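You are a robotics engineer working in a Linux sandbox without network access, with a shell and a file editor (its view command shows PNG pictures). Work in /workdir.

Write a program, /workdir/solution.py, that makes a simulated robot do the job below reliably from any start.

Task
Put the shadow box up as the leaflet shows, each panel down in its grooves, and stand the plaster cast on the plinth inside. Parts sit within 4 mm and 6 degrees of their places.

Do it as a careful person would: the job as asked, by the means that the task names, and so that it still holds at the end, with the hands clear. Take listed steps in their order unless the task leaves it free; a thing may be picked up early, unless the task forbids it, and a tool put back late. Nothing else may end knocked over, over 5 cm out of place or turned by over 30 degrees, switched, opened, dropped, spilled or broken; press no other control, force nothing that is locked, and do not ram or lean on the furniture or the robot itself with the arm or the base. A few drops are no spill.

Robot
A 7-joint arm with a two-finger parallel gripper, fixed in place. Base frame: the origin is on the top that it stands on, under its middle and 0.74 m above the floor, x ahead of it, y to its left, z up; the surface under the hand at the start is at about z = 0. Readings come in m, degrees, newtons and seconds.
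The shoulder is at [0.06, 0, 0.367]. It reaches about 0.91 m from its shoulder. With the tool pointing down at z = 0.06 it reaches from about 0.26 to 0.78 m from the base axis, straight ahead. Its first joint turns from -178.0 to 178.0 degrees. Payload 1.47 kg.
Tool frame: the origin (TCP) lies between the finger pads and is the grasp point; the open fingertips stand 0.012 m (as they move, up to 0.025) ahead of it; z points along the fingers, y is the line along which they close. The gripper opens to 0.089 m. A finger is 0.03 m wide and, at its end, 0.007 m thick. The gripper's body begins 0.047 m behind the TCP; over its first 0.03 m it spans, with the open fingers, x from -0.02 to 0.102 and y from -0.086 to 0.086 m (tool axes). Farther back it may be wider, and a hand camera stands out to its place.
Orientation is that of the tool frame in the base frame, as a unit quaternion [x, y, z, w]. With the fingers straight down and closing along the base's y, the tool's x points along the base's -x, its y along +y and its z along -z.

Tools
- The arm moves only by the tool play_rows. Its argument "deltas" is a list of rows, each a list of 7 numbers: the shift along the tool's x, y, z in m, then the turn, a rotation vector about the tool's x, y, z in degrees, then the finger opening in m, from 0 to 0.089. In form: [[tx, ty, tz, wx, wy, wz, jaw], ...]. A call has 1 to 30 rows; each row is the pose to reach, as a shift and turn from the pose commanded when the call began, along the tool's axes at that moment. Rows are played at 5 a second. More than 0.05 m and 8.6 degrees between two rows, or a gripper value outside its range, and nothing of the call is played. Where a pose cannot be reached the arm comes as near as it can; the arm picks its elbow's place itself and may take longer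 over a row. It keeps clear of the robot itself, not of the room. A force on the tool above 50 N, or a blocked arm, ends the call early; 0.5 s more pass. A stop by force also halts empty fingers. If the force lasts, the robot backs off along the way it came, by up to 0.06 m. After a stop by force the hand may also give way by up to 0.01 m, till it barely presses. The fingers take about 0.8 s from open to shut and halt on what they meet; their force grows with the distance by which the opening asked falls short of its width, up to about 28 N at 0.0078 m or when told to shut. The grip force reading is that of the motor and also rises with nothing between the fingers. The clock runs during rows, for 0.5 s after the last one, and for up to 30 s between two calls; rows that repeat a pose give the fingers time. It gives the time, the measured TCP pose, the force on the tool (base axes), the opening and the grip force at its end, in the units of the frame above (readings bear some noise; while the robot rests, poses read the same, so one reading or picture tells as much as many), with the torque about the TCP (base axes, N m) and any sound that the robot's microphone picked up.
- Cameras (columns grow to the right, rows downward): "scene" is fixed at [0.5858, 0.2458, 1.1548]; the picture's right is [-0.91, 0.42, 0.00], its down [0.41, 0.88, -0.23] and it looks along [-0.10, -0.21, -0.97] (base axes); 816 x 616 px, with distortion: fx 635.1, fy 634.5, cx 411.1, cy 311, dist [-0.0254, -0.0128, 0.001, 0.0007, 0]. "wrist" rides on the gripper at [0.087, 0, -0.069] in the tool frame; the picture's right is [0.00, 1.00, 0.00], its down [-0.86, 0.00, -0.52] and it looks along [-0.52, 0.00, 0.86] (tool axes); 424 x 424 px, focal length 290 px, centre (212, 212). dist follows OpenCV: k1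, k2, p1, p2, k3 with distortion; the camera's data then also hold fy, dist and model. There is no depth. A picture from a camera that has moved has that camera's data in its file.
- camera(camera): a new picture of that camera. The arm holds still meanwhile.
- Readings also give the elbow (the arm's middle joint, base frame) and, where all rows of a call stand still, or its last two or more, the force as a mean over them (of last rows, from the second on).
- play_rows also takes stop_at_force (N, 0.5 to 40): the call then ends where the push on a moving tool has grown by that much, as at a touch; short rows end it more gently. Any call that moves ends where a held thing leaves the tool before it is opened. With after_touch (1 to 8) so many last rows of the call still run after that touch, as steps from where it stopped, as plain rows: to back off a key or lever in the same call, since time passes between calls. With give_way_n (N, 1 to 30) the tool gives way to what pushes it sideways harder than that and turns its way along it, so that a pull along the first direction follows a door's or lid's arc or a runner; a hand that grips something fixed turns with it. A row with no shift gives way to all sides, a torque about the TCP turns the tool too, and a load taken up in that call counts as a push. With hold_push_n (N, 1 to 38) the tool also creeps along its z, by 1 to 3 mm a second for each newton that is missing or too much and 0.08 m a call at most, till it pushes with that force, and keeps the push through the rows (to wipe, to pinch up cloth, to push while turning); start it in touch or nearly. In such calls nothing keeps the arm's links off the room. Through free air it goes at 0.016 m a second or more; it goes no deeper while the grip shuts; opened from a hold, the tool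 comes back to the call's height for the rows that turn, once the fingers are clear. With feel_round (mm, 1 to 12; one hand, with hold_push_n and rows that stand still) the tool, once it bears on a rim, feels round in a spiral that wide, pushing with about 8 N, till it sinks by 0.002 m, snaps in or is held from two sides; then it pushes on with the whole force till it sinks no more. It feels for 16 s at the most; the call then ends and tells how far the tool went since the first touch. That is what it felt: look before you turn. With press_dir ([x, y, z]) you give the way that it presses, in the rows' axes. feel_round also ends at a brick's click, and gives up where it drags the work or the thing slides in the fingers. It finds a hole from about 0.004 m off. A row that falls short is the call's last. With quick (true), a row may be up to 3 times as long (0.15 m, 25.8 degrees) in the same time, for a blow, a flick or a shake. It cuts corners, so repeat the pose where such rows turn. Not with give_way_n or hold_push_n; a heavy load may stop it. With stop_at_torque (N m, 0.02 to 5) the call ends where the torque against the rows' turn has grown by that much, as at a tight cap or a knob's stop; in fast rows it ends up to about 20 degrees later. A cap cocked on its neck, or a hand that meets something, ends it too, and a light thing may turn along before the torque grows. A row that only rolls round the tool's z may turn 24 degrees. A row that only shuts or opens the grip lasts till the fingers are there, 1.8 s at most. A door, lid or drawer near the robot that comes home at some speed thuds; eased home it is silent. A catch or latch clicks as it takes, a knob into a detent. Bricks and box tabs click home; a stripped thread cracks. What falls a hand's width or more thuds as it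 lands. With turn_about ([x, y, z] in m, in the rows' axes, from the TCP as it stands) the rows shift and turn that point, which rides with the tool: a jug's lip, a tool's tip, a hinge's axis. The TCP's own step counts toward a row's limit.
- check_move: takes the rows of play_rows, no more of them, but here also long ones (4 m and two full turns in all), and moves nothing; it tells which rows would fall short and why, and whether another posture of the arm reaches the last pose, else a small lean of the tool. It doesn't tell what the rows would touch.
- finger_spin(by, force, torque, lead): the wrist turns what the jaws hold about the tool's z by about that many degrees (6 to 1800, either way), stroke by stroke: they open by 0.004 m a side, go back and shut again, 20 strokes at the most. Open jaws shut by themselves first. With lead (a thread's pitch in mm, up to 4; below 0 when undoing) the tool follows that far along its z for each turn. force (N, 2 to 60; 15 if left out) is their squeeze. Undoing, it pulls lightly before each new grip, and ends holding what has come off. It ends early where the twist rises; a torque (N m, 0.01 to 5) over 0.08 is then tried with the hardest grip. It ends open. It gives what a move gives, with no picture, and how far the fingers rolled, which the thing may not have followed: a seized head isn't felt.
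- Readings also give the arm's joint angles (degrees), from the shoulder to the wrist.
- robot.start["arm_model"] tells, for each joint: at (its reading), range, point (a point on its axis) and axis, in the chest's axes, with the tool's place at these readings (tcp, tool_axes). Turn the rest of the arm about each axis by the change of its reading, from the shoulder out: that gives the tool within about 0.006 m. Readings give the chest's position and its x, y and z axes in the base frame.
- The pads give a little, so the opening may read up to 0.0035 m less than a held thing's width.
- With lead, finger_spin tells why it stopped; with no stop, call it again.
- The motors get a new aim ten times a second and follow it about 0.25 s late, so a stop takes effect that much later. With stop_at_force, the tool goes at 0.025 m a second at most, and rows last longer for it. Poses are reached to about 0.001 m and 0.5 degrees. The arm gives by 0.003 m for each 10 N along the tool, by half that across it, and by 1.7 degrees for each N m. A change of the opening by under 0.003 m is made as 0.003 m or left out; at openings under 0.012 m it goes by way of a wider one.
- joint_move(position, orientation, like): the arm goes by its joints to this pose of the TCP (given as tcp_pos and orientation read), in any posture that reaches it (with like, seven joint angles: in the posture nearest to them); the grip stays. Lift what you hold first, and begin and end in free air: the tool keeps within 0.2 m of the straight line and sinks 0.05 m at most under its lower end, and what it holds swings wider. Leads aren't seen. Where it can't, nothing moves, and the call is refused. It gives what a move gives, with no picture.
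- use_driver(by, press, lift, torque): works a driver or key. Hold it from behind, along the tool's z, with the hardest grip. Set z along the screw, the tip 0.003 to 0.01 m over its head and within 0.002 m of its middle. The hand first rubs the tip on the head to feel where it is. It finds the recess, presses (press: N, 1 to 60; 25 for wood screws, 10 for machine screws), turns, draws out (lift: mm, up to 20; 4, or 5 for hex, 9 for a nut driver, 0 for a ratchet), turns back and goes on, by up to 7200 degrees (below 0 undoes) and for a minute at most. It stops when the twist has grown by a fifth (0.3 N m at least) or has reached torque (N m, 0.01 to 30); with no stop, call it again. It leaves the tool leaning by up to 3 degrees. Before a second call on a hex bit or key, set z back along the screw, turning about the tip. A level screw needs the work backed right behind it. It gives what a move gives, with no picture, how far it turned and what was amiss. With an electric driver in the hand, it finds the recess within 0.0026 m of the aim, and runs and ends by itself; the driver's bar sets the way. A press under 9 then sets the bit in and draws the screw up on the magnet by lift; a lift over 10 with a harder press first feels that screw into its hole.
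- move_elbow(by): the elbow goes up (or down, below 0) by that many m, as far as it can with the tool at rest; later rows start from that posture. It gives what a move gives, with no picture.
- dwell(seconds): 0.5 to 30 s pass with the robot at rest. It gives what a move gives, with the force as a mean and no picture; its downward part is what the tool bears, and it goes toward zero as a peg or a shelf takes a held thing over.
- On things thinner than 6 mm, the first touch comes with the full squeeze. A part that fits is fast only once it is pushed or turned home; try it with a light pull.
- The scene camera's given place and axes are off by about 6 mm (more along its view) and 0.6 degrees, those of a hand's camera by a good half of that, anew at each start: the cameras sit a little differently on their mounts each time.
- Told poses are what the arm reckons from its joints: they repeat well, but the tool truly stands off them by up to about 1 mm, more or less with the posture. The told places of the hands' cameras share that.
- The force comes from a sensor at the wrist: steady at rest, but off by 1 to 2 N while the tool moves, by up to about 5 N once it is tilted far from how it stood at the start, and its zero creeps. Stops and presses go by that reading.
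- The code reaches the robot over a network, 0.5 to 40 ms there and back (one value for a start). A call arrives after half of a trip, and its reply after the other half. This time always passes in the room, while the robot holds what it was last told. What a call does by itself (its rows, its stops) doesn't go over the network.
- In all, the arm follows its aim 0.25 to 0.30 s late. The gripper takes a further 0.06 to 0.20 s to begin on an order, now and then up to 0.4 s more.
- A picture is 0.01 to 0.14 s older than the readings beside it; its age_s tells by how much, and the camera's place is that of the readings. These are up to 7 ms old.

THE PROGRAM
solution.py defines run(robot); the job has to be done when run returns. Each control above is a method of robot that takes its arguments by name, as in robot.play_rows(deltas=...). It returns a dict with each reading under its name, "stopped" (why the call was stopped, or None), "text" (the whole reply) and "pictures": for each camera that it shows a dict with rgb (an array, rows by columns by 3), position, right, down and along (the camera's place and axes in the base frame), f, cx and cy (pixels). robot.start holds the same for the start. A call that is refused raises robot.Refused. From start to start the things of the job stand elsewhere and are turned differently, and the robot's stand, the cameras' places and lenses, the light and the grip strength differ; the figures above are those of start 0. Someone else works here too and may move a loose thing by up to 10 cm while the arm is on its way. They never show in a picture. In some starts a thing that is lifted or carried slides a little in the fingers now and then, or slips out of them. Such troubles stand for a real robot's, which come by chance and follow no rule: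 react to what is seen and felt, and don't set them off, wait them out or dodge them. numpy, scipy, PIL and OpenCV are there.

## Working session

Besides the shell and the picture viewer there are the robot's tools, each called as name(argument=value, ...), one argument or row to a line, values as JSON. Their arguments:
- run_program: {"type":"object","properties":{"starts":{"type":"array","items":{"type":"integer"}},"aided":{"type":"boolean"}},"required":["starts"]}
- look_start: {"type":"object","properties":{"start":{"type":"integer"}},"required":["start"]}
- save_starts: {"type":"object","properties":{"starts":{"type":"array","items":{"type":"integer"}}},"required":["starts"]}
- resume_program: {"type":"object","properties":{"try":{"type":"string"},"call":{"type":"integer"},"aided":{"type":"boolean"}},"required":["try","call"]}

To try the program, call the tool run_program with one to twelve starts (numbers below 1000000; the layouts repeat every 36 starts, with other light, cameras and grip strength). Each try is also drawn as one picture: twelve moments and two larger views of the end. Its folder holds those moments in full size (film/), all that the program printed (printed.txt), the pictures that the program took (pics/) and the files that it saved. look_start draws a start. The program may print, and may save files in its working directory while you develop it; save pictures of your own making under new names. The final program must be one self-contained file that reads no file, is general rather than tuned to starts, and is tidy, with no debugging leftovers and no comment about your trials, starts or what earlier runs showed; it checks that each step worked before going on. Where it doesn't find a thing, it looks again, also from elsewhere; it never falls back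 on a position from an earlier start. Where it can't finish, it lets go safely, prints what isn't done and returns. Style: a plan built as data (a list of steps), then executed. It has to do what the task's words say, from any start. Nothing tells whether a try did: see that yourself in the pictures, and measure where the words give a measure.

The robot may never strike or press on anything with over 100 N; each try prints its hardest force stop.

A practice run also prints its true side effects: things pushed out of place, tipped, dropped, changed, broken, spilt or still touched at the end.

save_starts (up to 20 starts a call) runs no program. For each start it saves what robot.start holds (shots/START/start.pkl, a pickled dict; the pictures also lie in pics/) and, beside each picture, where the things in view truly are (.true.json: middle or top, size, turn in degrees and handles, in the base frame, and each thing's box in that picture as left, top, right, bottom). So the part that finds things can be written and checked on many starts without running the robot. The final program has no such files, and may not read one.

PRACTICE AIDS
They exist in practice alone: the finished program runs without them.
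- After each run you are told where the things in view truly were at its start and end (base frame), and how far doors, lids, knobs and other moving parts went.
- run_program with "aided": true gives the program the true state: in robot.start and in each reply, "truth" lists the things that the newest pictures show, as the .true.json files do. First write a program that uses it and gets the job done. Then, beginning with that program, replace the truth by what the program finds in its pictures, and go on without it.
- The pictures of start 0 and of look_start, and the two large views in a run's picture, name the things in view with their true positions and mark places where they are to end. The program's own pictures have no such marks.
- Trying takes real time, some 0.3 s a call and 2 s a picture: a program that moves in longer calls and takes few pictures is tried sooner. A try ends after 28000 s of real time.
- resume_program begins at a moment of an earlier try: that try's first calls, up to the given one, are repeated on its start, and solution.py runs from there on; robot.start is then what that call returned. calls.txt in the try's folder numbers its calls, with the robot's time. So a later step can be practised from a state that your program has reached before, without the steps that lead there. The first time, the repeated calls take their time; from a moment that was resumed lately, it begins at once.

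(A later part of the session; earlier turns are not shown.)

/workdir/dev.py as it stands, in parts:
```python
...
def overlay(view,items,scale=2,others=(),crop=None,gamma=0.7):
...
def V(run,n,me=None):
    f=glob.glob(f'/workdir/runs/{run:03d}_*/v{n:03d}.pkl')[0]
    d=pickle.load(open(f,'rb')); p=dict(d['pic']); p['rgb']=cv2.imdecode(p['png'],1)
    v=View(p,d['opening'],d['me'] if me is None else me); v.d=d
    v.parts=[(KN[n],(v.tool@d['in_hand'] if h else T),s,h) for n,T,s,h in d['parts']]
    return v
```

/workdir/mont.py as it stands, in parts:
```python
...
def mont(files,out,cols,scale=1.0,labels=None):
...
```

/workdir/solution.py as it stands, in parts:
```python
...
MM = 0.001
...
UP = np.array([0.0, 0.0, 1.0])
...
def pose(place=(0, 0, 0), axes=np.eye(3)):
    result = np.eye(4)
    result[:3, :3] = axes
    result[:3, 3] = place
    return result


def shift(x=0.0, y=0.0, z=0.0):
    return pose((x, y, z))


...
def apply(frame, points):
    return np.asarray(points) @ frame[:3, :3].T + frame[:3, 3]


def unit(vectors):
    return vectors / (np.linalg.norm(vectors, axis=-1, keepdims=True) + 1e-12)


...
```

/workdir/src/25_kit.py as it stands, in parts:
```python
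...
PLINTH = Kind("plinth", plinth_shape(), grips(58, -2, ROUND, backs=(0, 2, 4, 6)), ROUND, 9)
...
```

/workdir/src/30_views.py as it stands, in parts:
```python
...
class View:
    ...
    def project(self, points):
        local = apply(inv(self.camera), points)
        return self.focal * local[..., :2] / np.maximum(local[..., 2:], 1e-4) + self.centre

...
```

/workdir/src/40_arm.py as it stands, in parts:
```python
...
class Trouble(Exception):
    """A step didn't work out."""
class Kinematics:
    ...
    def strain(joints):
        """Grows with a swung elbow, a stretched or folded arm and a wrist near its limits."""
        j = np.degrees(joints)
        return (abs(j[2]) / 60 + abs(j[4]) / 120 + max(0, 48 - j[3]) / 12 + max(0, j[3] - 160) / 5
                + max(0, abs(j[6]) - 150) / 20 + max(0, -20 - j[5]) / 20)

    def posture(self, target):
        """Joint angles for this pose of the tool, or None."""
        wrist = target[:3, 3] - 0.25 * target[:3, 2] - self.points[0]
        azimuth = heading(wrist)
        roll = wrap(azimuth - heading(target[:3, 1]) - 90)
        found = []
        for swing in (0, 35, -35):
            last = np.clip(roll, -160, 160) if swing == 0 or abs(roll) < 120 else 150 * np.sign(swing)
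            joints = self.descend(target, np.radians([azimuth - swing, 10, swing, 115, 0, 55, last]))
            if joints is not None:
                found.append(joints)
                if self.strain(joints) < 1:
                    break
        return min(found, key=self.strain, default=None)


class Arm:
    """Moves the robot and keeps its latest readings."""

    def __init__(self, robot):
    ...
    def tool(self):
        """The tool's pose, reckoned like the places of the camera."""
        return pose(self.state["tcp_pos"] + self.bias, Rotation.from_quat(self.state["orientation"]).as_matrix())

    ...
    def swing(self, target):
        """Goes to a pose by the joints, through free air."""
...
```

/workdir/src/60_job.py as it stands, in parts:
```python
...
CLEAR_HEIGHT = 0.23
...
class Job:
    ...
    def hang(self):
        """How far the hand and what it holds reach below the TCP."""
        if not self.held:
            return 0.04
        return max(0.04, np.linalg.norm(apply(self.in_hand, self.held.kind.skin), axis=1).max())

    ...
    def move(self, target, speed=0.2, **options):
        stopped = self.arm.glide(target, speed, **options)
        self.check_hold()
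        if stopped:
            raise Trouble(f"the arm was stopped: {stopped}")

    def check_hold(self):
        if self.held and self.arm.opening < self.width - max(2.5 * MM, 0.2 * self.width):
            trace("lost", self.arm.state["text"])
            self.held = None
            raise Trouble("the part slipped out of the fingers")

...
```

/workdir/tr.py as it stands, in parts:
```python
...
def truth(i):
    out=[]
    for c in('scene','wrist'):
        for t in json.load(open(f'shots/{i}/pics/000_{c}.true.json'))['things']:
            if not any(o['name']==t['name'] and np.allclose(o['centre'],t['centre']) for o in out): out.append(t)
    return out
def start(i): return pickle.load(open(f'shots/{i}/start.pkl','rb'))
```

```bash
cd /workdir && cat src/60_job.py devhead.py truthfind.py dev.py tr.py mont.py
```

```text
# ---------------------------------------------------------------- the job

CLEAR_HEIGHT = 0.23
STAND = Shape().box((-170, 170), (-170, 170), (0, 100))


class Part:
    def __init__(self, kind, frame):
        self.kind, self.pose, self.step = kind, frame, None


class Job:
    def __init__(self, robot):
        self.arm = Arm(robot)
        self.parts = []
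        self.floor = None
        self.held = None
        self.in_hand = None

    # ---- what stands where

    def solids(self, but=None):
        return [(part.kind.shape, part.pose) for part in self.parts + [self.floor] if part is not but]

    def obstacles(self, but):
        points = [apply(part.pose, part.kind.skin) for part in self.parts + [self.floor] if part is not but]
        return np.concatenate(points + [STAND.skin(10 * MM)])

    def look(self):
        view = self.arm.look()
        if self.held:
            self.held.pose = view.tool @ self.in_hand
        return view

    def survey(self):
        self.arm.glide(shift(z=0.12) @ self.arm.tool)
        views = []
        for azimuth in sorted((-55, -15, 25, 65), key=lambda a: a * -np.sign(self.arm.tool[1, 3])):
            self.arm.swing(turn("z", azimuth) @ hand_pose((0.51, 0, 0.54), 0, 31))
            views.append(self.look())
        self.floor, self.parts = find_all(self, views)

    def calibrate(self):
        """Finds how the wrist camera truly sits, from views of the floor from all round."""
        place = self.floor.pose[:3, 3]
        views = []
        for yaw, lean, height in ((130, 0, 0.27), (45, 15, 0.25), (-45, 15, 0.25), (-130, 0, 0.27)):
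            self.arm.swing(hand_pose((*place[:2], height), heading(place) + yaw, lean))
            views.append(self.look())
        result = fit(views, FLOOR.shape, self.floor.pose, spread((5, 5, 0.3), (0.03, 0.03, 2)), self.solids(self.floor),
                     mount_leeway=spread((3, 3, 3), (0.4, 0.4, 0.4)), widths=(6, 4, 2.5, 1.5, 0.9, 0.6))
        trace("cal", result, self.arm.mount_error)
        self.floor.pose = result.pose

    # ---- choosing a grip

    def awkwardness(self, tool, opening, obstacles):
        """The cost of coming down to this pose of the tool; infinite if it can't be done."""
        hand = hand_shape(opening)
        corners = np.array([corner for box in hand.boxes for corner in itertools.product(*box.T)])
        if apply(tool, corners)[:, 2].min() < 1.0 * MM:
            return np.inf
        near = obstacles[np.linalg.norm(obstacles[:, :2] - tool[:2, 3], axis=1) < 0.25]
        near = np.concatenate([near - lift * UP for lift in (0, 0.015, 0.03, 0.05, 0.08)])
        near = apply(inv(tool), near[near[:, 2] > tool[2, 3] - 0.1])
        near = near[(abs(near[:, :2]) < [0.135, 0.105]).all(1) & (near[:, 2] < 0.045)]
        room = hand.distance(near).min(initial=0.02)
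        joints = self.arm.kinematics.posture(tool) if room > 1.0 * MM else None
        if joints is None:
            return np.inf
        return self.arm.kinematics.strain(joints) + 3 * max(0, 1 - room / 0.012) ** 2

    def choose(self, step, parts):
        """The easiest part and grip for a step."""
        options = []
        for part in parts:
            obstacles = self.obstacles(part)
            for grip, width, cost in step.kind.grips:
                cost += self.awkwardness(part.pose @ grip, width + 2 * step.kind.gap, obstacles)
                if np.isfinite(cost):
                    options.append((cost, part, grip, width))
        best = (np.inf,)
        for cost, part, grip, width in sorted(options, key=lambda option: option[0])[:8]:
            if cost < best[0]:
                total = cost + self.choose_goal(step, part, inv(grip), width)[0]
                best = min(best, (total, part, grip, width), key=lambda option: option[0])
        if not np.isfinite(best[0]):
            raise Trouble(f"there is no way to take the {step.kind.name}")
        trace("choose", best[0], best[2])
        return best[1:]

    def choose_goal(self, step, part, in_hand, width):
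        """The cheapest of the turns in which the part may go to its place."""
        obstacles = self.obstacles(part)
        costs = [self.awkwardness(self.floor.pose @ step.place @ spin @ inv(in_hand), width + 2 * step.kind.gap, obstacles)
                 for spin in step.kind.turns]
        return min(costs), step.place @ step.kind.turns[int(np.argmin(costs))]

    # ---- moving

    def hang(self):
        """How far the hand and what it holds reach below the TCP."""
        if not self.held:
            return 0.04
        return max(0.04, np.linalg.norm(apply(self.in_hand, self.held.kind.skin), axis=1).max())

    def travel(self, target):
        """Up, across and down to a pose."""
        height = CLEAR_HEIGHT + self.hang()
        if self.arm.tool[2, 3] < height - 0.01:
            self.move(shift(z=height - self.arm.tool[2, 3]) @ self.arm.tool)
        self.arm.swing(shift(z=max(0, height - target[2, 3])) @ target)
        self.check_hold()
        if target[2, 3] < height - MM:
            self.move(target)

    def move(self, target, speed=0.2, **options):
        stopped = self.arm.glide(target, speed, **options)
        self.check_hold()
        if stopped:
            raise Trouble(f"the arm was stopped: {stopped}")

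    def check_hold(self):
        if self.held and self.arm.opening < self.width - max(2.5 * MM, 0.2 * self.width):
            trace("lost", self.arm.state["text"])
            self.held = None
            raise Trouble("the part slipped out of the fingers")

    # ---- the steps

    def pick(self, step):
        kind = step.kind
        part, grip, width = self.choose(step, [part for part in self.parts if part.kind is kind and not part.step])
        self.arm.jaw = min(0.089, width + 2 * kind.gap + 0.02)
        self.travel(shift(z=0.08) @ part.pose @ grip)
        view = self.look()
        result = fit([view], kind.shape, part.pose, spread((4, 4, 1.5), (1, 1, 2)), self.solids(part))
        trace("pick", result, inv(part.pose) @ result.pose)
        if result.share < 0.35:
            raise Trouble(f"the {kind.name} isn't where it was")
        part.pose = result.pose
        self.arm.jaw = min(0.089, width + 2 * kind.gap)
        self.move(shift(z=0.045) @ part.pose @ grip, start=view.tool)
        self.move(part.pose @ grip, stop_at_force=6)
        self.arm.set_jaw(0)
        trace("grip", self.arm.opening, self.arm.state["force"])
        if abs(self.arm.opening - width) > 3.5 * MM:
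            raise Trouble(f"the fingers missed the {kind.name}")
        self.held, self.width, self.in_hand = part, width, inv(self.arm.tool) @ part.pose
        self.move(shift(z=0.03) @ self.arm.tool, 0.04)
        return part

    def measure(self, view):
        """Where the held part sits in the fingers, and where the floor is."""
        part = self.held
        result = fit([view], part.kind.shape, part.pose, spread((3, 0.7, 3), (0.5, 2.5, 0.5)), axes=view.tool)
        trace("held", result, inv(view.tool) @ result.pose @ inv(self.in_hand))
        part.pose, self.in_hand = result.pose, inv(view.tool) @ result.pose
        result = fit([view], FLOOR.shape, self.floor.pose, spread((1.5, 1.5, 0.5), (0.05, 0.05, 0.4)), self.solids(self.floor))
        trace("floor", result, inv(self.floor.pose) @ result.pose)
        if result.support > 40:
            self.floor.pose = result.pose

    def seat(self, step):
        kind, arm = step.kind, self.arm
        place = self.choose_goal(step, self.held, self.in_hand, self.width)[1]
        foot = np.array([0, 0, kind.skin[:, 2].min()])
        self.travel(shift(z=kind.entry + 0.03) @ self.floor.pose @ place @ inv(self.in_hand))
        for dx, dy in ((0, 0), (0, 0), (1, 0), (-1, 0), (0, 1), (0, -1), (1, 1), (-1, -1), (1, -1), (-1, 1)):
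            view = self.look()
            self.measure(view)
            goal = self.floor.pose @ place @ shift(dx * MM, dy * MM)

            def miss():
                return apply(goal, foot) - apply(arm.tool @ self.in_hand, foot)

            self.move(shift(z=kind.entry + 0.005) @ goal @ inv(self.in_hand), 0.04, start=view.tool)
            trace("above", miss() / MM)
            arm.glide(pose(miss() + (kind.entry - 0.006) * UP) @ arm.tool, 0.015, stop_at_force=4)
            self.check_hold()
            trace("enter", miss() / MM, arm.state["force"], bool(arm.state["stopped"]))
            if -miss()[2] < kind.entry - 0.002:
                arm.glide(shift(z=miss()[2] - 0.003) @ arm.tool, 0.025, stop_at_force=8)
                self.check_hold()
                trace("home", miss() / MM, arm.state["force"], bool(arm.state["stopped"]))
                if -miss()[2] < 0.002:
                    break
            self.move(shift(z=miss()[2] + kind.entry + 0.012) @ arm.tool, 0.05)
        else:
            raise Trouble(f"the {kind.name} doesn't go into its place")
        part, self.held = self.held, None
        part.pose, part.step = arm.tool @ self.in_hand, step
        arm.set_jaw(self.width + 2 * kind.gap)
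        self.move(shift(z=0.07) @ arm.tool, 0.1)
        view = self.look()
        result = fit([view], kind.shape, goal, spread((2, 2, 2), (1, 1, 1)), self.solids(part))
        trace("check", result, inv(goal) @ result.pose)
        part.pose = self.floor.pose @ place


def run(robot):
    job = Job(robot)
    job.survey()
    job.calibrate()
    for step in PLAN:
        print("==", step.name)
        try:
            job.pick(step)
            job.seat(step)
        except Trouble as trouble:
            print("not done:", step.name, trouble)
            job.look()
            robot.camera(camera="scene")
            return
    job.move(shift(z=0.1) @ job.arm.tool)


import pickle
np.set_printoptions(precision=2,suppress=True,linewidth=200)
_U=spread((1,1,1),(1,1,1))
_N=[0]; _ARM=[None]
def trace(tag,*a):
    out=[]
    for x in a:
        if isinstance(x,Fit): out.append('share %.2f sup %d'%(x.share,x.support))
        elif isinstance(x,np.ndarray) and x.shape==(4,4): out.append(str(untwist(x)/_U))
        elif isinstance(x,float): out.append('%.4f'%x)
        else: out.append(str(x).replace('\n','; ')[:330])
    print('  t%.0f v%d %s:'%(_ARM[0].state['time_s'] if _ARM[0] else 0,_N[0]-1,tag),*out)
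_init=Arm.__init__
def _i(self,robot): _init(self,robot); _ARM[0]=self
Arm.__init__=_i
def _look(self):
    r=self.robot.camera(camera="wrist"); p=r["pictures"]["wrist"]
    v=View(p,self.opening,self.mount_error); self.bias=v.tool[:3,3]-self.state['tcp_pos']
    q={k:w for k,w in p.items() if k!='rgb'}; q['png']=cv2.imencode('.png',np.asarray(p['rgb']))[1]
    J=_JOB[0]
    pickle.dump(dict(pic=q,opening=self.opening,me=self.mount_error.copy(),truth=r.get('truth'),t=self.state['time_s'],
        parts=[(a.kind.name,a.pose,a.step is not None,a is J.held) for a in J.parts+([J.floor] if J.floor else [])],in_hand=J.in_hand),open('v%03d.pkl'%_N[0],'wb')); _N[0]+=1
    return v
Arm.look=_look
_JOB=[None]; _ji=Job.__init__
def _j(self,robot): _ji(self,robot); _JOB[0]=self
Job.__init__=_j
def find_all(job,views):
    T=job.arm.robot.camera(camera='scene')['truth']+job.arm.robot.start['truth']; parts=[]; seen=[]
    back=[np.array(t['centre']) for t in T if t['name']=='back panel'][0]
    for t in T:
        c=np.array(t['centre'])
        if any(n==t['name'] and np.linalg.norm(c-d)<0.01 for n,d in seen): continue
        seen.append((t['name'],c))
        k={'stage floor':FLOOR,'corner post':CORNER_POST,'end post':END_POST,'back panel':BACK_PANEL,'tie rail':RAIL,'roof shade':ROOF,'turning plinth':PLINTH,'plaster cast':CAST}.get(t['name'])
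        if t['name']=='side panel': k=RED_PANEL if np.linalg.norm(c-back)<0.13 else WHITE_PANEL
        if k is None: continue
        top=k.skin[:,2].max()+(0.009 if k is FLOOR else 0)
        P=upright(c,t['yaw'])@shift(z=t['size'][2]/2-top)
        if k is FLOOR: floor=Part(k,P)
        else: parts.append(Part(k,P))
    return floor,parts
import glob,pickle,sys,os
exec(''.join(open(f).read() for f in sorted(glob.glob('/workdir/src/*.py'))))
from mont import mont
np.set_printoptions(precision=2,suppress=True,linewidth=160)
def load(f,me,o=0.089):
    return View(pickle.load(open(f,'rb'))['pictures']['wrist'],o,me)
def show(T): 
    return '(%.2f %.2f %.2f | yaw %.2f tilt %.2f)'%(*(T[:3,3]*1000),heading(T[:3,0]),tilt(T))
def overlay(view,items,scale=2,others=(),crop=None,gamma=0.7):
    im=(255*(np.clip(view.image,0,255)[...,::-1]/255.)**gamma).astype(np.uint8)
    im=cv2.resize(im,None,fx=scale,fy=scale,interpolation=cv2.INTER_CUBIC)
    for sh,T in items:
        e=Edges(view,sh,T,[o for o in others if o[1] is not T],4.0)
        if not len(e.local): continue
        pk,m=e.match(np.zeros(len(e.local)),0.6)
        for p,mm in zip(e.pixels,m):
            cv2.circle(im,tuple(np.rint(((p+0.5)*scale-0.5)*8).astype(int)),6,(0,255,0) if mm>0.4 else (0,0,255),-1,cv2.LINE_AA,3)
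    if crop is not None:
        x0,y0,x1,y1=[int(c*scale) for c in crop]; im=im[y0:y1,x0:x1]
    return im
def edge_report(views,shape,T,others=(),width=1.5):
    """mean miss per edge, in mm, along the outward directions of the shape frame"""
    out={}
    for v in views:
        e=Edges(v,shape,T,others,5.0)
        if not len(e.local): continue
        off,J=e.linearise(T,T); pk,m=e.match(off,width)
        for i in range(len(m)):
            if m[i]>0.3: out.setdefault(e.ids[i],[]).append((J[i,:3],pk[i]-off[i],e.local[i]))
    return out
def fit_dims(make,x0,views,T,leeway,others=(),widths=(2.5,1.5,1,0.7,0.6),sig=3.0):
    """make(x)->shape ; Gauss-Newton on dims (mm) and pose"""
    x=np.array(x0,float)
    for w in widths:
      for it in range(3):
        rows=[];ys=[];ws=[]
        sh=make(x); alts=[make(x+0.002*np.eye(len(x))[k]) for k in range(len(x))]
        for v in views:
            e=Edges(v,sh,T,others,max(4,round(3*w)))
            if not len(e.local): continue
            eye=apply(inv(T),v.camera[:3,3]); P=sh.edges(eye)[0]
            off,J=e.linearise(T,T); pk,m=e.match(off,w)
            cols=[]
            for a in alts:
                Q=a.edges(eye)[0]; idx=cKDTree(Q).query(e.local)[1]; d=(Q[idx]-e.local)/0.002
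                d[np.linalg.norm(d,axis=1)>0.003]=0
                cols.append((J[:,:3]*d).sum(1))
            rows.append(np.c_[J[:,:6],np.array(cols).T]); ys.append(pk-off); ws.append(m*e.weights/0.5)
        A=np.concatenate(rows);y=np.concatenate(ys);W=np.concatenate(ws)
        H=A.T@(A*W[:,None])+np.diag(np.r_[leeway,np.full(len(x),sig)]**-2.)
        s=np.linalg.solve(H,A.T@(W*y)); T=T@twist(s); x=x+s[6:]
    return x,T,np.sqrt(np.diag(np.linalg.inv(H)))[6:]
U=spread((1,1,1),(1,1,1))
def loadv(f,me=None):
    d=pickle.load(open(f,'rb')); return View(d['pictures']['wrist'],d['opening'],d['me'] if me is None else me)
def trace(*a): pass
KN={k.name:k for k in (FLOOR,CORNER_POST,END_POST,PLINTH,CAST,BACK_PANEL,RED_PANEL,WHITE_PANEL,RAIL,ROOF)}
def V(run,n,me=None):
    f=glob.glob(f'/workdir/runs/{run:03d}_*/v{n:03d}.pkl')[0]
    d=pickle.load(open(f,'rb')); p=dict(d['pic']); p['rgb']=cv2.imdecode(p['png'],1)
    v=View(p,d['opening'],d['me'] if me is None else me); v.d=d
    v.parts=[(KN[n],(v.tool@d['in_hand'] if h else T),s,h) for n,T,s,h in d['parts']]
    return v
import json,pickle,numpy as np
def truth(i):
    out=[]
    for c in('scene','wrist'):
        for t in json.load(open(f'shots/{i}/pics/000_{c}.true.json'))['things']:
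            if not any(o['name']==t['name'] and np.allclose(o['centre'],t['centre']) for o in out): out.append(t)
    return out
def start(i): return pickle.load(open(f'shots/{i}/start.pkl','rb'))
import sys,cv2,numpy as np
def mont(files,out,cols,scale=1.0,labels=None):
    ims=[]
    for i,f in enumerate(files):
        im=cv2.imread(f) if isinstance(f,str) else f.copy()
        if scale!=1: im=cv2.resize(im,None,fx=scale,fy=scale,interpolation=cv2.INTER_AREA if scale<1 else cv2.INTER_CUBIC)
        cv2.putText(im,str(labels[i] if labels else i),(5,20),0,0.7,(0,255,255),2)
        ims.append(im)
    h=max(i.shape[0] for i in ims); w=max(i.shape[1] for i in ims)
    rows=(len(ims)+cols-1)//cols
    M=np.zeros((rows*h,cols*w,3),np.uint8)
    for i,im in enumerate(ims):
        M[i//cols*h:i//cols*h+im.shape[0],i%cols*w:i%cols*w+im.shape[1]]=im
    cv2.imwrite(out,M)
if __name__=='__main__':
    mont(sys.argv[4:],sys.argv[1],int(sys.argv[2]),float(sys.argv[3]))
```

View /workdir/start0/pics/000_scene.png

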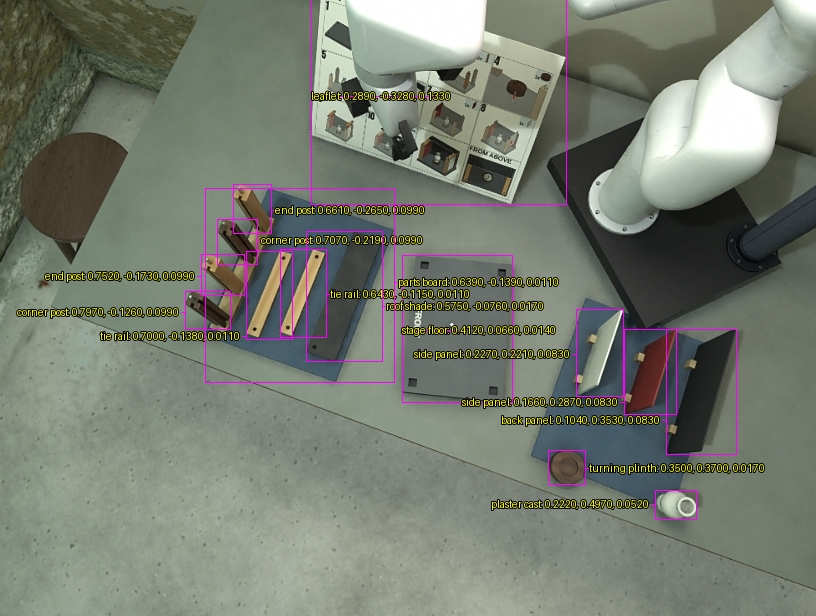

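```bash
cd /workdir && ls runs runs/008_start0 && cat runs/008_start0/printed.txt && cat runs/008_start0/calls.txt | cut -c1-200 && python -c "
from tr import *
for t in truth(0): print(t)
s=start(0); print(s.keys()); print(s['arm_model'])
"
```

```text
runs:
002_start1
004_start0
005_start0
006_start0
007_start0
008_start0

runs/008_start0:
calls.txt
film
film.png
pics
printed.txt
solution.py
v000.pkl
v001.pkl
v002.pkl
v003.pkl
v004.pkl
v005.pkl
v006.pkl
v007.pkl
v008.pkl
  t24 v7 cal: share 0.70 sup 882 [-1.33  0.63 -1.95 -0.19 -0.22 -0.25]
== back left post
  t24 v7 choose: 2.3651 [   0.      0.    -15.   -120.95 -120.95  -12.71]
not done: back left post a pose is out of reach
1 1.6 s play_rows
2 5.5 s joint_move
3 5.5 s camera
4 7.9 s joint_move
5 7.9 s camera
6 9.7 s joint_move
7 9.7 s camera
8 12.1 s joint_move
9 12.1 s camera
10 12.1 s camera
11 16.4 s joint_move
12 16.4 s camera
13 18.5 s joint_move
14 18.5 s camera
15 21.8 s joint_move
16 21.8 s camera
17 23.9 s joint_move
18 23.9 s camera
19 26.6 s camera
20 26.6 s camera
{'name': 'stage floor', 'centre': [0.412, 0.066, 0.014], 'size': [0.256, 0.18, 0.027], 'yaw': 59.0, 'tilt': 0, 'foot_top_z': [0.0, 0.027], 'box': [402, 255, 512, 402]}
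{'name': 'corner post', 'centre': [0.797, -0.126, 0.099], 'size': [0.024, 0.024, 0.184], 'yaw': 136.0, 'tilt': 0, 'foot_top_z': [0.007, 0.191], 'box': [185, 291, 230, 329]}
{'name': 'corner post', 'centre': [0.707, -0.219, 0.099], 'size': [0.024, 0.024, 0.184], 'yaw': 136.0, 'tilt': 0, 'foot_top_z': [0.007, 0.191], 'box': [217, 219, 257, 264]}
{'name': 'end post', 'centre': [0.752, -0.173, 0.099], 'size': [0.024, 0.024, 0.184], 'yaw': 136.0, 'tilt': 0, 'foot_top_z': [0.007, 0.191], 'box': [201, 254, 244, 295]}
{'name': 'end post', 'centre': [0.661, -0.265, 0.099], 'size': [0.024, 0.024, 0.184], 'yaw': 136.0, 'tilt': 0, 'foot_top_z': [0.007, 0.191], 'box': [233, 184, 271, 233]}
{'name': 'back panel', 'centre': [0.104, 0.353, 0.083], 'size': [0.206, 0.004, 0.149], 'yaw': -137.0, 'tilt': 2, 'foot_top_z': [0.008, 0.157], 'box': [666, 329, 736, 454]}
{'name': 'side panel', 'centre': [0.166, 0.287, 0.083], 'size': [0.13, 0.004, 0.149], 'yaw': -137.0, 'tilt': 2, 'foot_top_z': [0.008, 0.157], 'box': [624, 329, 676, 414]}
{'name': 'side panel', 'centre': [0.227, 0.221, 0.083], 'size': [0.13, 0.004, 0.149], 'yaw': -137.0, 'tilt': 2, 'foot_top_z': [0.008, 0.157], 'box': [576, 309, 623, 396]}
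{'name': 'tie rail', 'centre': [0.7, -0.138, 0.011], 'size': [0.168, 0.024, 0.01], 'yaw': 46.0, 'tilt': 0, 'foot_top_z': [0.006, 0.016], 'box': [246, 251, 292, 339]}
{'name': 'tie rail', 'centre': [0.643, -0.115, 0.011], 'size': [0.168, 0.024, 0.01], 'yaw': -134.0, 'tilt': 0, 'foot_top_z': [0.006, 0.016], 'box': [280, 249, 326, 337]}
{'name': 'roof shade', 'centre': [0.575, -0.076, 0.017], 'size': [0.244, 0.056, 0.006], 'yaw': -134.0, 'tilt': 0, 'foot_top_z': [0.014, 0.02], 'box': [306, 231, 382, 361]}
{'name': 'turning plinth', 'centre': [0.35, 0.37, 0.017], 'size': [0.058, 0.058, 0.022], 'yaw': 143.0, 'tilt': 0, 'foot_top_z': [0.006, 0.028], 'box': [548, 450, 585, 484]}
{'name': 'plaster cast', 'centre': [0.222, 0.497, 0.052], 'size': [0.046, 0.046, 0.091], 'yaw': 5.0, 'tilt': 0, 'foot_top_z': [0.006, 0.097], 'box': [655, 490, 696, 519]}
{'name': 'leaflet', 'centre': [0.289, -0.328, 0.133], 'size': [0.42, 0.193, 0.265], 'yaw': 134.0, 'tilt': 0, 'foot_top_z': [0.0, 0.265], 'box': [311, -8, 566, 204]}
{'name': 'parts board', 'centre': [0.639, -0.139, 0.011], 'size': [0.26, 0.31, 0.021], 'yaw': 136.0, 'tilt': 0, 'foot_top_z': [0.0, 0.021], 'box': [205, 188, 394, 382]}
dict_keys(['stopped', 'text', 'time_s', 'tcp_pos', 'orientation', 'force', 'wrist_torque', 'opening', 'gripper_force', 'joint angles', 'elbow', 'chest position', 'chest axes', 'pictures', 'arm_model'])
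{'at': [-39.19, -10.79, 9.8, 130.24, 2.09, 60.39, 149.34], 'range': [[-175.0, 175.0], [-116.0, 118.0], [-175.0, 175.0], [-3.0, 181.0], [-175.0, 175.0], [-95.0, 178.0], [-175.0, 175.0]], 'point': [[0.06, 0.0, 0.0], [0.06, 0.0, 0.0], [0.0175, 0.0347, 0.2879], [0.0625, 0.0095, 0.2975], [0.3533, -0.1592, 0.1958], [0.3533, -0.1592, 0.1958], [0.4187, -0.1979, 0.0988]], 'axis': [[0.0, 0.0, 1.0], [0.6319, 0.7751, 0.0], [-0.1451, 0.1183, 0.9823], [0.4931, 0.8694, -0.0319], [0.7485, -0.4426, -0.4938], [0.5089, 0.8608, -0.0002], [0.0002, -0.0003, -1.0]], 'slides': [False, False, False, False, False, False, False], 'tcp': [0.4187, -0.1979, -0.051], 'tool_axes': [[-1.0, -0.0012, -0.0002], [-0.0012, 1.0, -0.0003], [0.0002, -0.0003, -1.0]]}
```

```bash
cd /workdir && python - <<'EOF'
import re
s=open('src/60_job.py').read()
old=s[s.index("    def hang(self):"):s.index("    def move(self, target")]
new='''    def hang(self, tool):
        """How far the fingers and what they hold reach below the TCP."""
        lowest = apply(tool @ self.in_hand, self.held.kind.skin)[:, 2].min() if self.held else np.inf
        return max(0.04, tool[2, 3] - lowest)

    def aloft(self, tool):
        """The pose over this one from which the arm may swing, drawn in or out as its reach demands."""
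        rise = max(0, CLEAR_HEIGHT + self.hang(tool) - tool[2, 3]) * UP
        outward = unit(tool[:3, 3] * [1, 1, 0])
        cost, pull = min((self.arm.kinematics.effort(pose(rise + pull * outward) @ tool) + 25 * abs(pull), pull)
                         for pull in (0, -0.03, 0.03, -0.06, 0.06, -0.09))
        return pose(rise + pull * outward) @ tool

    def travel(self, target):
        """Up, across and down to a pose."""
        start, end = self.aloft(self.arm.tool), self.aloft(target)
        if start[2, 3] > self.arm.tool[2, 3] + 0.01:
            self.move(start)
        stopped = self.arm.swing(end)
        self.check_hold()
        if stopped:
            raise Trouble(f"the arm was stopped: {stopped}")
        if not np.allclose(end, target):
            self.move(target)

'''
s=s.replace(old,new)
s=s.replace('''        joints = self.arm.kinematics.posture(tool) if room > 1.0 * MM else None
        if joints is None:
            return np.inf
        return self.arm.kinematics.strain(joints) + 3 * max(0, 1 - room / 0.012) ** 2
''','''        if room < 1.0 * MM:
            return np.inf
        effort = max(self.arm.kinematics.effort(shift(z=lift) @ tool) for lift in (0, 0.12))
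        return effort + 3 * max(0, 1 - room / 0.012) ** 2
''')
open('src/60_job.py','w').write(s)
s=open('src/40_arm.py').read()
s=s.replace('''        return min(found, key=self.strain, default=None)
''','''        return min(found, key=self.strain, default=None)

    def effort(self, target):
        joints = self.posture(target)
        return np.inf if joints is None else self.strain(joints)
''')
open('src/40_arm.py','w').write(s)
EOF
cat > mk.sh <<'EOF'
#!/bin/sh
cd /workdir; cat src/*.py devhead.py "$@" > solution.py; python -m py_compile solution.py
EOF
chmod +x mk.sh; ./mk.sh truthfind.py
```

```text
(no output)
```

run_program(
  starts=[0],
  aided=true,
)

```text
start 0: the program ran to its end; ended at 230 s after 164 calls; force stops 0; side effects: stage cast is still touched; picture: runs/009_start0/film.png
truly, at the start (base frame, m): stage floor middle [0.412, 0.066, 0.014], turned 59.0 degrees; corner post middle [0.797, -0.126, 0.099], turned 136.0 degrees; corner post middle [0.707, -0.219, 0.099], turned 136.0 degrees; end post middle [0.752, -0.173, 0.099], turned 136.0 degrees; end post middle [0.661, -0.265, 0.099], turned 136.0 degrees; back panel middle [0.104, 0.353, 0.083], turned -137.0 degrees; side panel middle [0.166, 0.287, 0.083], turned -137.0 degrees; side panel middle [0.227, 0.221, 0.083], turned -137.0 degrees; tie rail middle [0.7, -0.138, 0.011], turned 46.0 degrees; tie rail middle [0.643, -0.115, 0.011], turned -134.0 degrees; roof shade middle [0.575, -0.076, 0.017], turned -134.0 degrees; turning plinth middle [0.35, 0.37, 0.017], turned 143.0 degrees; plaster cast middle [0.222, 0.497, 0.052], turned 5.0 degrees; leaflet middle [0.289, -0.328, 0.133], turned 134.0 degrees; parts board middle [0.639, -0.139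, 0.011], turned 136.0 degrees
truly, at the end (base frame, m): stage floor middle [0.412, 0.066, 0.014], turned 59.0 degrees; corner post middle [0.293, 0.009, 0.096], turned 59.0 degrees; corner post middle [0.406, 0.198, 0.096], turned -31.0 degrees; end post middle [0.53, 0.124, 0.096], turned -120.0 degrees; end post middle [0.418, -0.065, 0.096], turned -121.0 degrees; back panel middle [0.104, 0.352, 0.083], turned -137.0 degrees; side panel middle [0.166, 0.287, 0.083], turned -137.0 degrees; side panel middle [0.227, 0.221, 0.083], turned -137.0 degrees; tie rail middle [0.7, -0.138, 0.011], turned 46.0 degrees; tie rail middle [0.643, -0.115, 0.011], turned -134.0 degrees; roof shade middle [0.575, -0.076, 0.017], turned -134.0 degrees; turning plinth middle [0.422, 0.061, 0.029], turned 59.0 degrees; plaster cast middle [0.421, 0.062, 0.098], turned 35.0 degrees; parts board middle [0.639, -0.139, 0.011], turned 136.0 degrees; parts board middle [0.193, 0.316, 0.014], turned 133.0 degrees; leaflet middle [0.289, -0.328, 0.133], turned 134.0 degrees

  t196 v25 held: share 0.46 sup 64 [ 1.43  0.04  0.37  0.92  0.39 -0.01]
  t196 v25 floor: share 0.71 sup 96 [-0.   -0.09 -0.16 -0.   -0.01 -0.11]
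  t198 v25 above: [ 0.   -0.58 -8.94]
  t199 v25 enter: [ 0.62  0.36 -2.53] [0.5, -0.3, 0.5] True
  t200 v26 held: share 0.48 sup 66 [-0.18  0.01  0.11  0.15  0.17 -0.  ]
  t200 v26 floor: share 0.75 sup 96 [-0.    0.02  0.32  0.   -0.01  0.  ]
  t201 v26 above: [-0.23 -0.19 -9.06]
  t203 v26 enter: [-0.57  0.09 -2.46] [0.6, -0.1, 0.2] True
  t204 v27 held: share 0.47 sup 66 [ 0.1  -0.   -0.09  0.02 -0.03 -0.  ]
  t204 v27 floor: share 0.76 sup 97 [ 0.   -0.22 -0.67 -0.   -0.01  0.01]
  t205 v27 above: [-1.28  0.03 -8.92]
  t206 v27 enter: [-0.08  0.43 -3.12] [0.3, -0.6, 0.4] True
  t207 v28 held: share 0.48 sup 67 [ 0.    0.01 -0.   -0.01  0.01  0.  ]
  t207 v28 floor: share 0.01 sup 1 [-0.1   0.61 -0.96 -0.    0.    1.64]
  t208 v28 above: [-0.43 -0.11 -8.81]
  t209 v28 enter: [-0.63  0.69 -3.11] [0.1, -0.2, -0.8] True
  t210 v29 held: share 0.48 sup 67 [-0.13 -0.01  0.08  0.01  0.09 -0.  ]
  t210 v29 floor: share 0.03 sup 3 [ 0.   -2.75 -0.2  -0.   -0.    0.23]
  t211 v29 above: [-0.41 -0.2  -8.46]
  t212 v29 enter: [-0.21 -0.1  -3.06] [0.6, 0.2, 0.2] True
  t214 v30 held: share 0.47 sup 66 [ 0.03 -0.   -0.03  0.   -0.01 -0.  ]
  t214 v30 floor: share 0.03 sup 2 [ 0.01 -2.59 -0.18 -0.   -0.    0.22]
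  t214 v30 above: [ 0.11  0.31 -8.76]
  t216 v30 enter: [ 0.11  0.11 -2.96] [0.0, -0.3, 0.4] True
  t217 v31 held: share 0.48 sup 67 [ 0.15  0.   -0.12  0.01 -0.11 -0.  ]
  t217 v31 floor: share 0.03 sup 2 [ 0.01 -2.18 -0.16 -0.   -0.    0.24]
  t218 v31 above: [-1.15 -0.28 -9.51]
  t219 v31 enter: [-0.15 -0.08 -3.31] [0.8, -0.2, 0.2] True
  t220 v32 held: share 0.47 sup 66 [-0.12 -0.    0.05 -0.03  0.13  0.  ]
  t220 v32 floor: share 0.02 sup 2 [ 0.02 -2.5  -0.19 -0.   -0.    0.3 ]
  t221 v32 above: [ 0.29 -0.25 -8.94]
  t222 v32 enter: [-0.11 -0.05 -2.34] [0.2, 0.1, 0.3] True
  t223 v33 held: share 0.48 sup 66 [ 0.11  0.02 -0.09  0.02 -0.09 -0.  ]
  t223 v33 floor: share 0.02 sup 2 [ 0.02 -2.38 -0.18 -0.   -0.    0.26]
  t224 v33 above: [-0.05  0.63 -8.58]
  t226 v33 enter: [-0.65  0.13 -2.88] [0.0, -0.5, 0.5] True
  t226 v34 held: share 0.48 sup 66 [-0.13 -0.    0.08  0.01  0.08 -0.  ]
  t226 v34 floor: share 0.04 sup 4 [ 0.02 -2.68 -0.19 -0.   -0.    0.35]
  t227 v34 above: [ 0.44  0.36 -8.73]
  t229 v34 enter: [ 0.24  0.01 -3.23] [0.5, 0.2, 0.5] True
not done: plaster cast the cast doesn't go into its place
```

```bash
cd /workdir && head -70 runs/009_start0/printed.txt | cut -c1-170
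```

```text
  t24 v7 cal: share 0.70 sup 883 [-1.25  0.68 -2.2  -0.21 -0.21 -0.3 ]
== back left post
  t24 v7 choose: 3.1535 [   0.    0.  -15.   -0. -150.   -0.]
  t32 v8 pick: share 0.79 sup 54 [ 2.04 -0.99 -1.86  0.19  0.08 -0.82]
  t38 v8 grip: 0.0241 [-0.1, -0.6, -0.1]
  t45 v9 held: share 0.78 sup 67 [-0.1  -0.55 -0.19  0.04  0.23 -0.2 ]
  t45 v9 floor: share 0.87 sup 79 [ 0.78  1.1  -0.77  0.01  0.   -0.19]
  t46 v9 above: [ -0.47   0.76 -18.74]
  t48 v9 enter: [-0.13 -0.2  -8.24] [1.1, -0.6, -0.4] False
  t49 v9 home: [-0.42  0.01  1.16] [0.5, -0.6, 3.3] False
  t53 v10 check: share 0.72 sup 52 [-0.53 -0.59  2.01  0.03 -0.15  0.41]
== back right post
  t53 v10 choose: 0.0006 [  0.     0.   -15.   127.28 127.28   0.  ]
  t59 v11 pick: share 0.77 sup 73 [ 1.45 -0.95 -1.29  0.26 -0.03  0.84]
  t65 v11 grip: 0.0241 [0.4, 0.1, 0.2]
  t74 v12 held: share 0.74 sup 75 [ 0.46 -0.02  0.98 -0.02 -0.67  0.19]
  t74 v12 floor: share 0.83 sup 207 [-0.84 -1.11  0.05  0.   -0.02  0.16]
  t75 v12 above: [ -0.6   -0.31 -18.72]
  t76 v12 enter: [-0.01 -0.79 -8.23] [1.3, -0.6, -0.1] False
  t78 v12 home: [-0.96 -1.16 -1.03] [0.0, -0.2, 0.6] True
  t81 v13 check: share 0.86 sup 93 [-0.27  0.21  0.98  0.06  0.03  0.24]
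== front left post
  t81 v13 choose: 0.0005 [  0.   0. -15.   0. 180.   0.]
  t89 v14 pick: share 0.85 sup 81 [ 0.71 -0.53 -0.1  -0.   -0.01 -0.41]
  t95 v14 grip: 0.0241 [0.1, 0.0, 0.1]
  t102 v15 held: share 0.82 sup 78 [-0.08  0.26  0.27  0.21  0.04 -0.28]
  t102 v15 floor: share 0.60 sup 78 [-0.27  0.72  0.84  0.01  0.   -0.13]
  t104 v15 above: [ -0.4    0.63 -19.29]
  t105 v15 enter: [-0.5   0.13 -7.89] [0.2, -0.5, -0.6] False
  t106 v15 home: [-1.05 -0.03  0.11] [-1.3, -0.3, 5.8] False
  t109 v16 check: share 0.85 sup 87 [-0.5   0.62  0.1   0.05 -0.28  0.06]
== front right post
  t109 v16 choose: 0.6490 [   0.      0.    -15.    120.95 -120.95   12.71]
  t117 v17 pick: share 0.82 sup 88 [ 1.7  -0.09 -1.12 -0.17  0.03 -0.  ]
  t123 v17 grip: 0.0241 [0.2, 0.0, 0.7]
  t130 v18 held: share 0.76 sup 120 [-0.22 -0.22  0.01 -0.23  0.16  0.04]
  t130 v18 floor: share 0.58 sup 88 [-0.19 -0.89 -0.   -0.    0.    0.1 ]
  t131 v18 above: [  0.35  -0.86 -18.65]
  t133 v18 enter: [ 0.06  0.07 -7.65] [0.8, 0.0, -0.4] False
  t134 v18 home: [-0.16  0.06  1.25] [0.6, -0.3, 2.7] False
  t137 v19 check: share 0.74 sup 83 [-0.02  0.27 -0.48 -0.53 -0.1  -0.14]
== plinth
  t137 v19 choose: 0.6381 [   0.      0.      2.     90.   -155.88   -0.  ]
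  t150 v20 pick: share 0.68 sup 112 [ 2.17  2.48 -1.61 -0.46 -0.7  -0.  ]
  t156 v20 grip: 0.0580 [0.1, -0.4, 2.6]
  t164 v21 held: share 0.47 sup 75 [ 0.05 -0.8  -0.58 -0.67 -0.68 -0.  ]
  t164 v21 floor: share 0.74 sup 85 [ 1.04  0.76 -0.52 -0.01  0.01  0.13]
  t166 v21 above: [ -0.39   0.15 -13.38]
  t167 v21 enter: [ 0.11 -0.15 -7.68] [0.7, 0.0, -0.3] True
  t168 v22 held: share 0.46 sup 74 [ 0.17 -0.02 -0.19 -0.13  0.15 -0.  ]
  t168 v22 floor: share 0.74 sup 78 [0.06 0.01 0.21 0.   0.01 0.03]
  t169 v22 above: [  0.5  -0.6 -13.9]
  t170 v22 enter: [-0.16 -0.22 -3.5 ] [0.6, 0.0, -0.3] False
  t171 v22 home: [-0.46 -0.12  0.8 ] [-1.1, -0.5, 5.9] False
  t174 v23 check: share 0.65 sup 84 [ 0.21 -0.64 -0.39 -0.41  0.74  0.  ]
== plaster cast
  t174 v23 choose: 0.0005 [  0.     0.   -38.   173.87  46.59   0.  ]
  t184 v24 pick: share 0.69 sup 72 [-3.5   0.39 -1.56 -1.18  1.1  -0.  ]
  t189 v24 grip: 0.0454 [0.4, 0.0, 0.3]
  t196 v25 held: share 0.46 sup 64 [ 1.43  0.04  0.37  0.92  0.39 -0.01]
  t196 v25 floor: share 0.71 sup 96 [-0.   -0.09 -0.16 -0.   -0.01 -0.11]
  t198 v25 above: [ 0.   -0.58 -8.94]
  t199 v25 enter: [ 0.62  0.36 -2.53] [0.5, -0.3, 0.5] True
  t200 v26 held: share 0.48 sup 66 [-0.18  0.01  0.11  0.15  0.17 -0.  ]
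  t200 v26 floor: share 0.75 sup 96 [-0.    0.02  0.32  0.   -0.01  0.  ]
  t201 v26 above: [-0.23 -0.19 -9.06]
  t203 v26 enter: [-0.57  0.09 -2.46] [0.6, -0.1, 0.2] True
  t204 v27 held: share 0.47 sup 66 [ 0.1  -0.   -0.09  0.02 -0.03 -0.  ]
  t204 v27 floor: share 0.76 sup 97 [ 0.   -0.22 -0.67 -0.   -0.01  0.01]
  t205 v27 above: [-1.28  0.03 -8.92]
```

View /workdir/runs/009_start0/film.png

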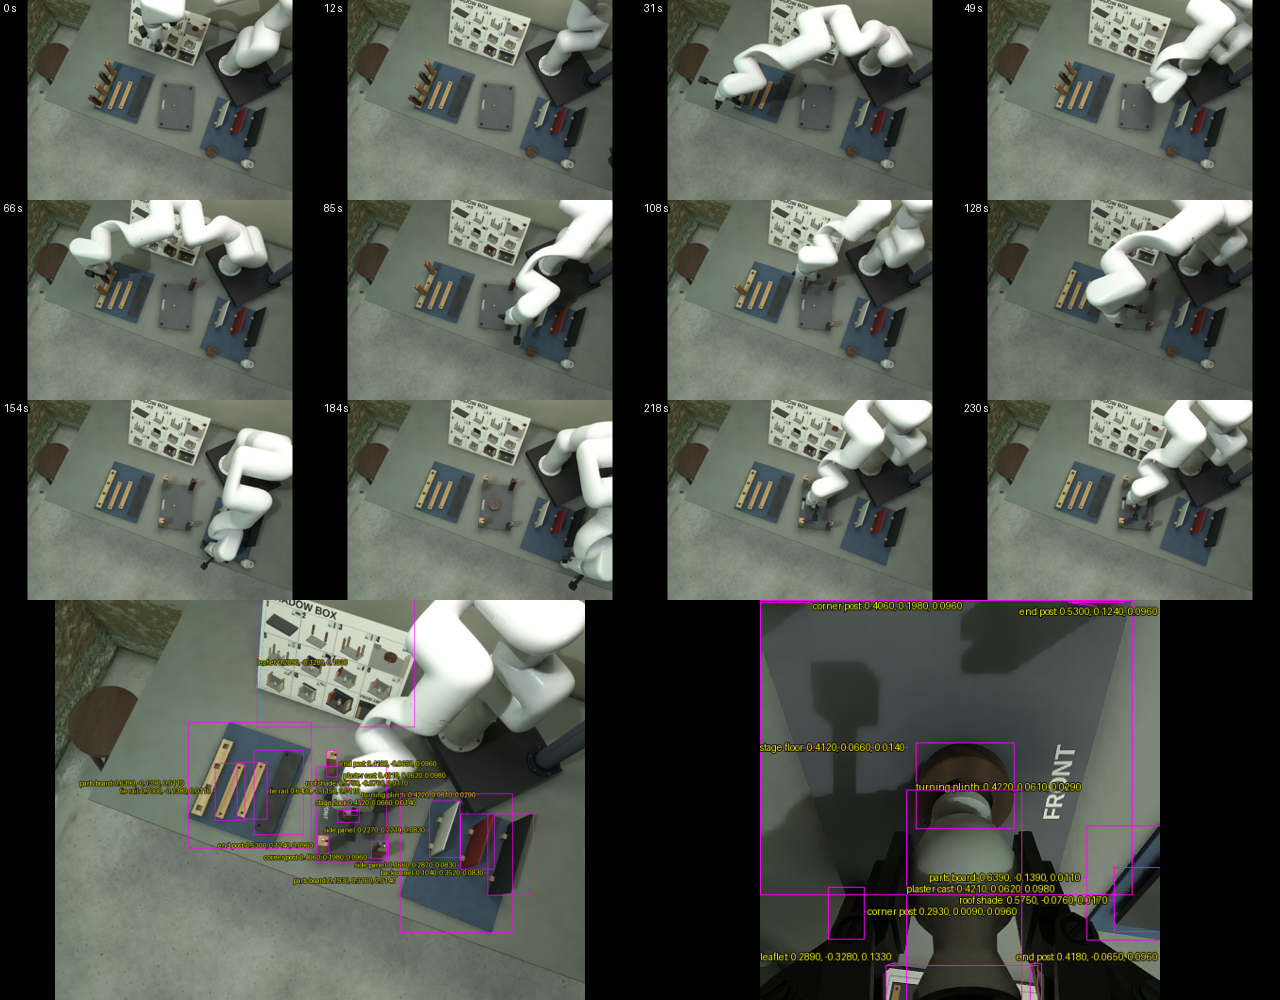

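```bash
cd /workdir && python - <<'EOF'
from dev import *
ims=[]
for n in (20,23,22,26):
    v=V(9,n)
    P=[p for p in v.parts if p[0] is PLINTH][0][1]
    c=v.project(P[:3,3]); 
    ims.append(overlay(v,[],4,crop=(c[0]-75,c[1]-75,c[0]+75,c[1]+75),gamma=0.55))
    F=v.parts[-1][1]; print(np.abs(F[:3,:3].T@F[:3,:3]-np.eye(3)).max())
mont(ims,'tmp/a.png',2)
EOF
```

```text
1.3598047132745705e-09
9.913606462408353e-07
3.6716721441010236e-08
2.676568396675627e-05
```

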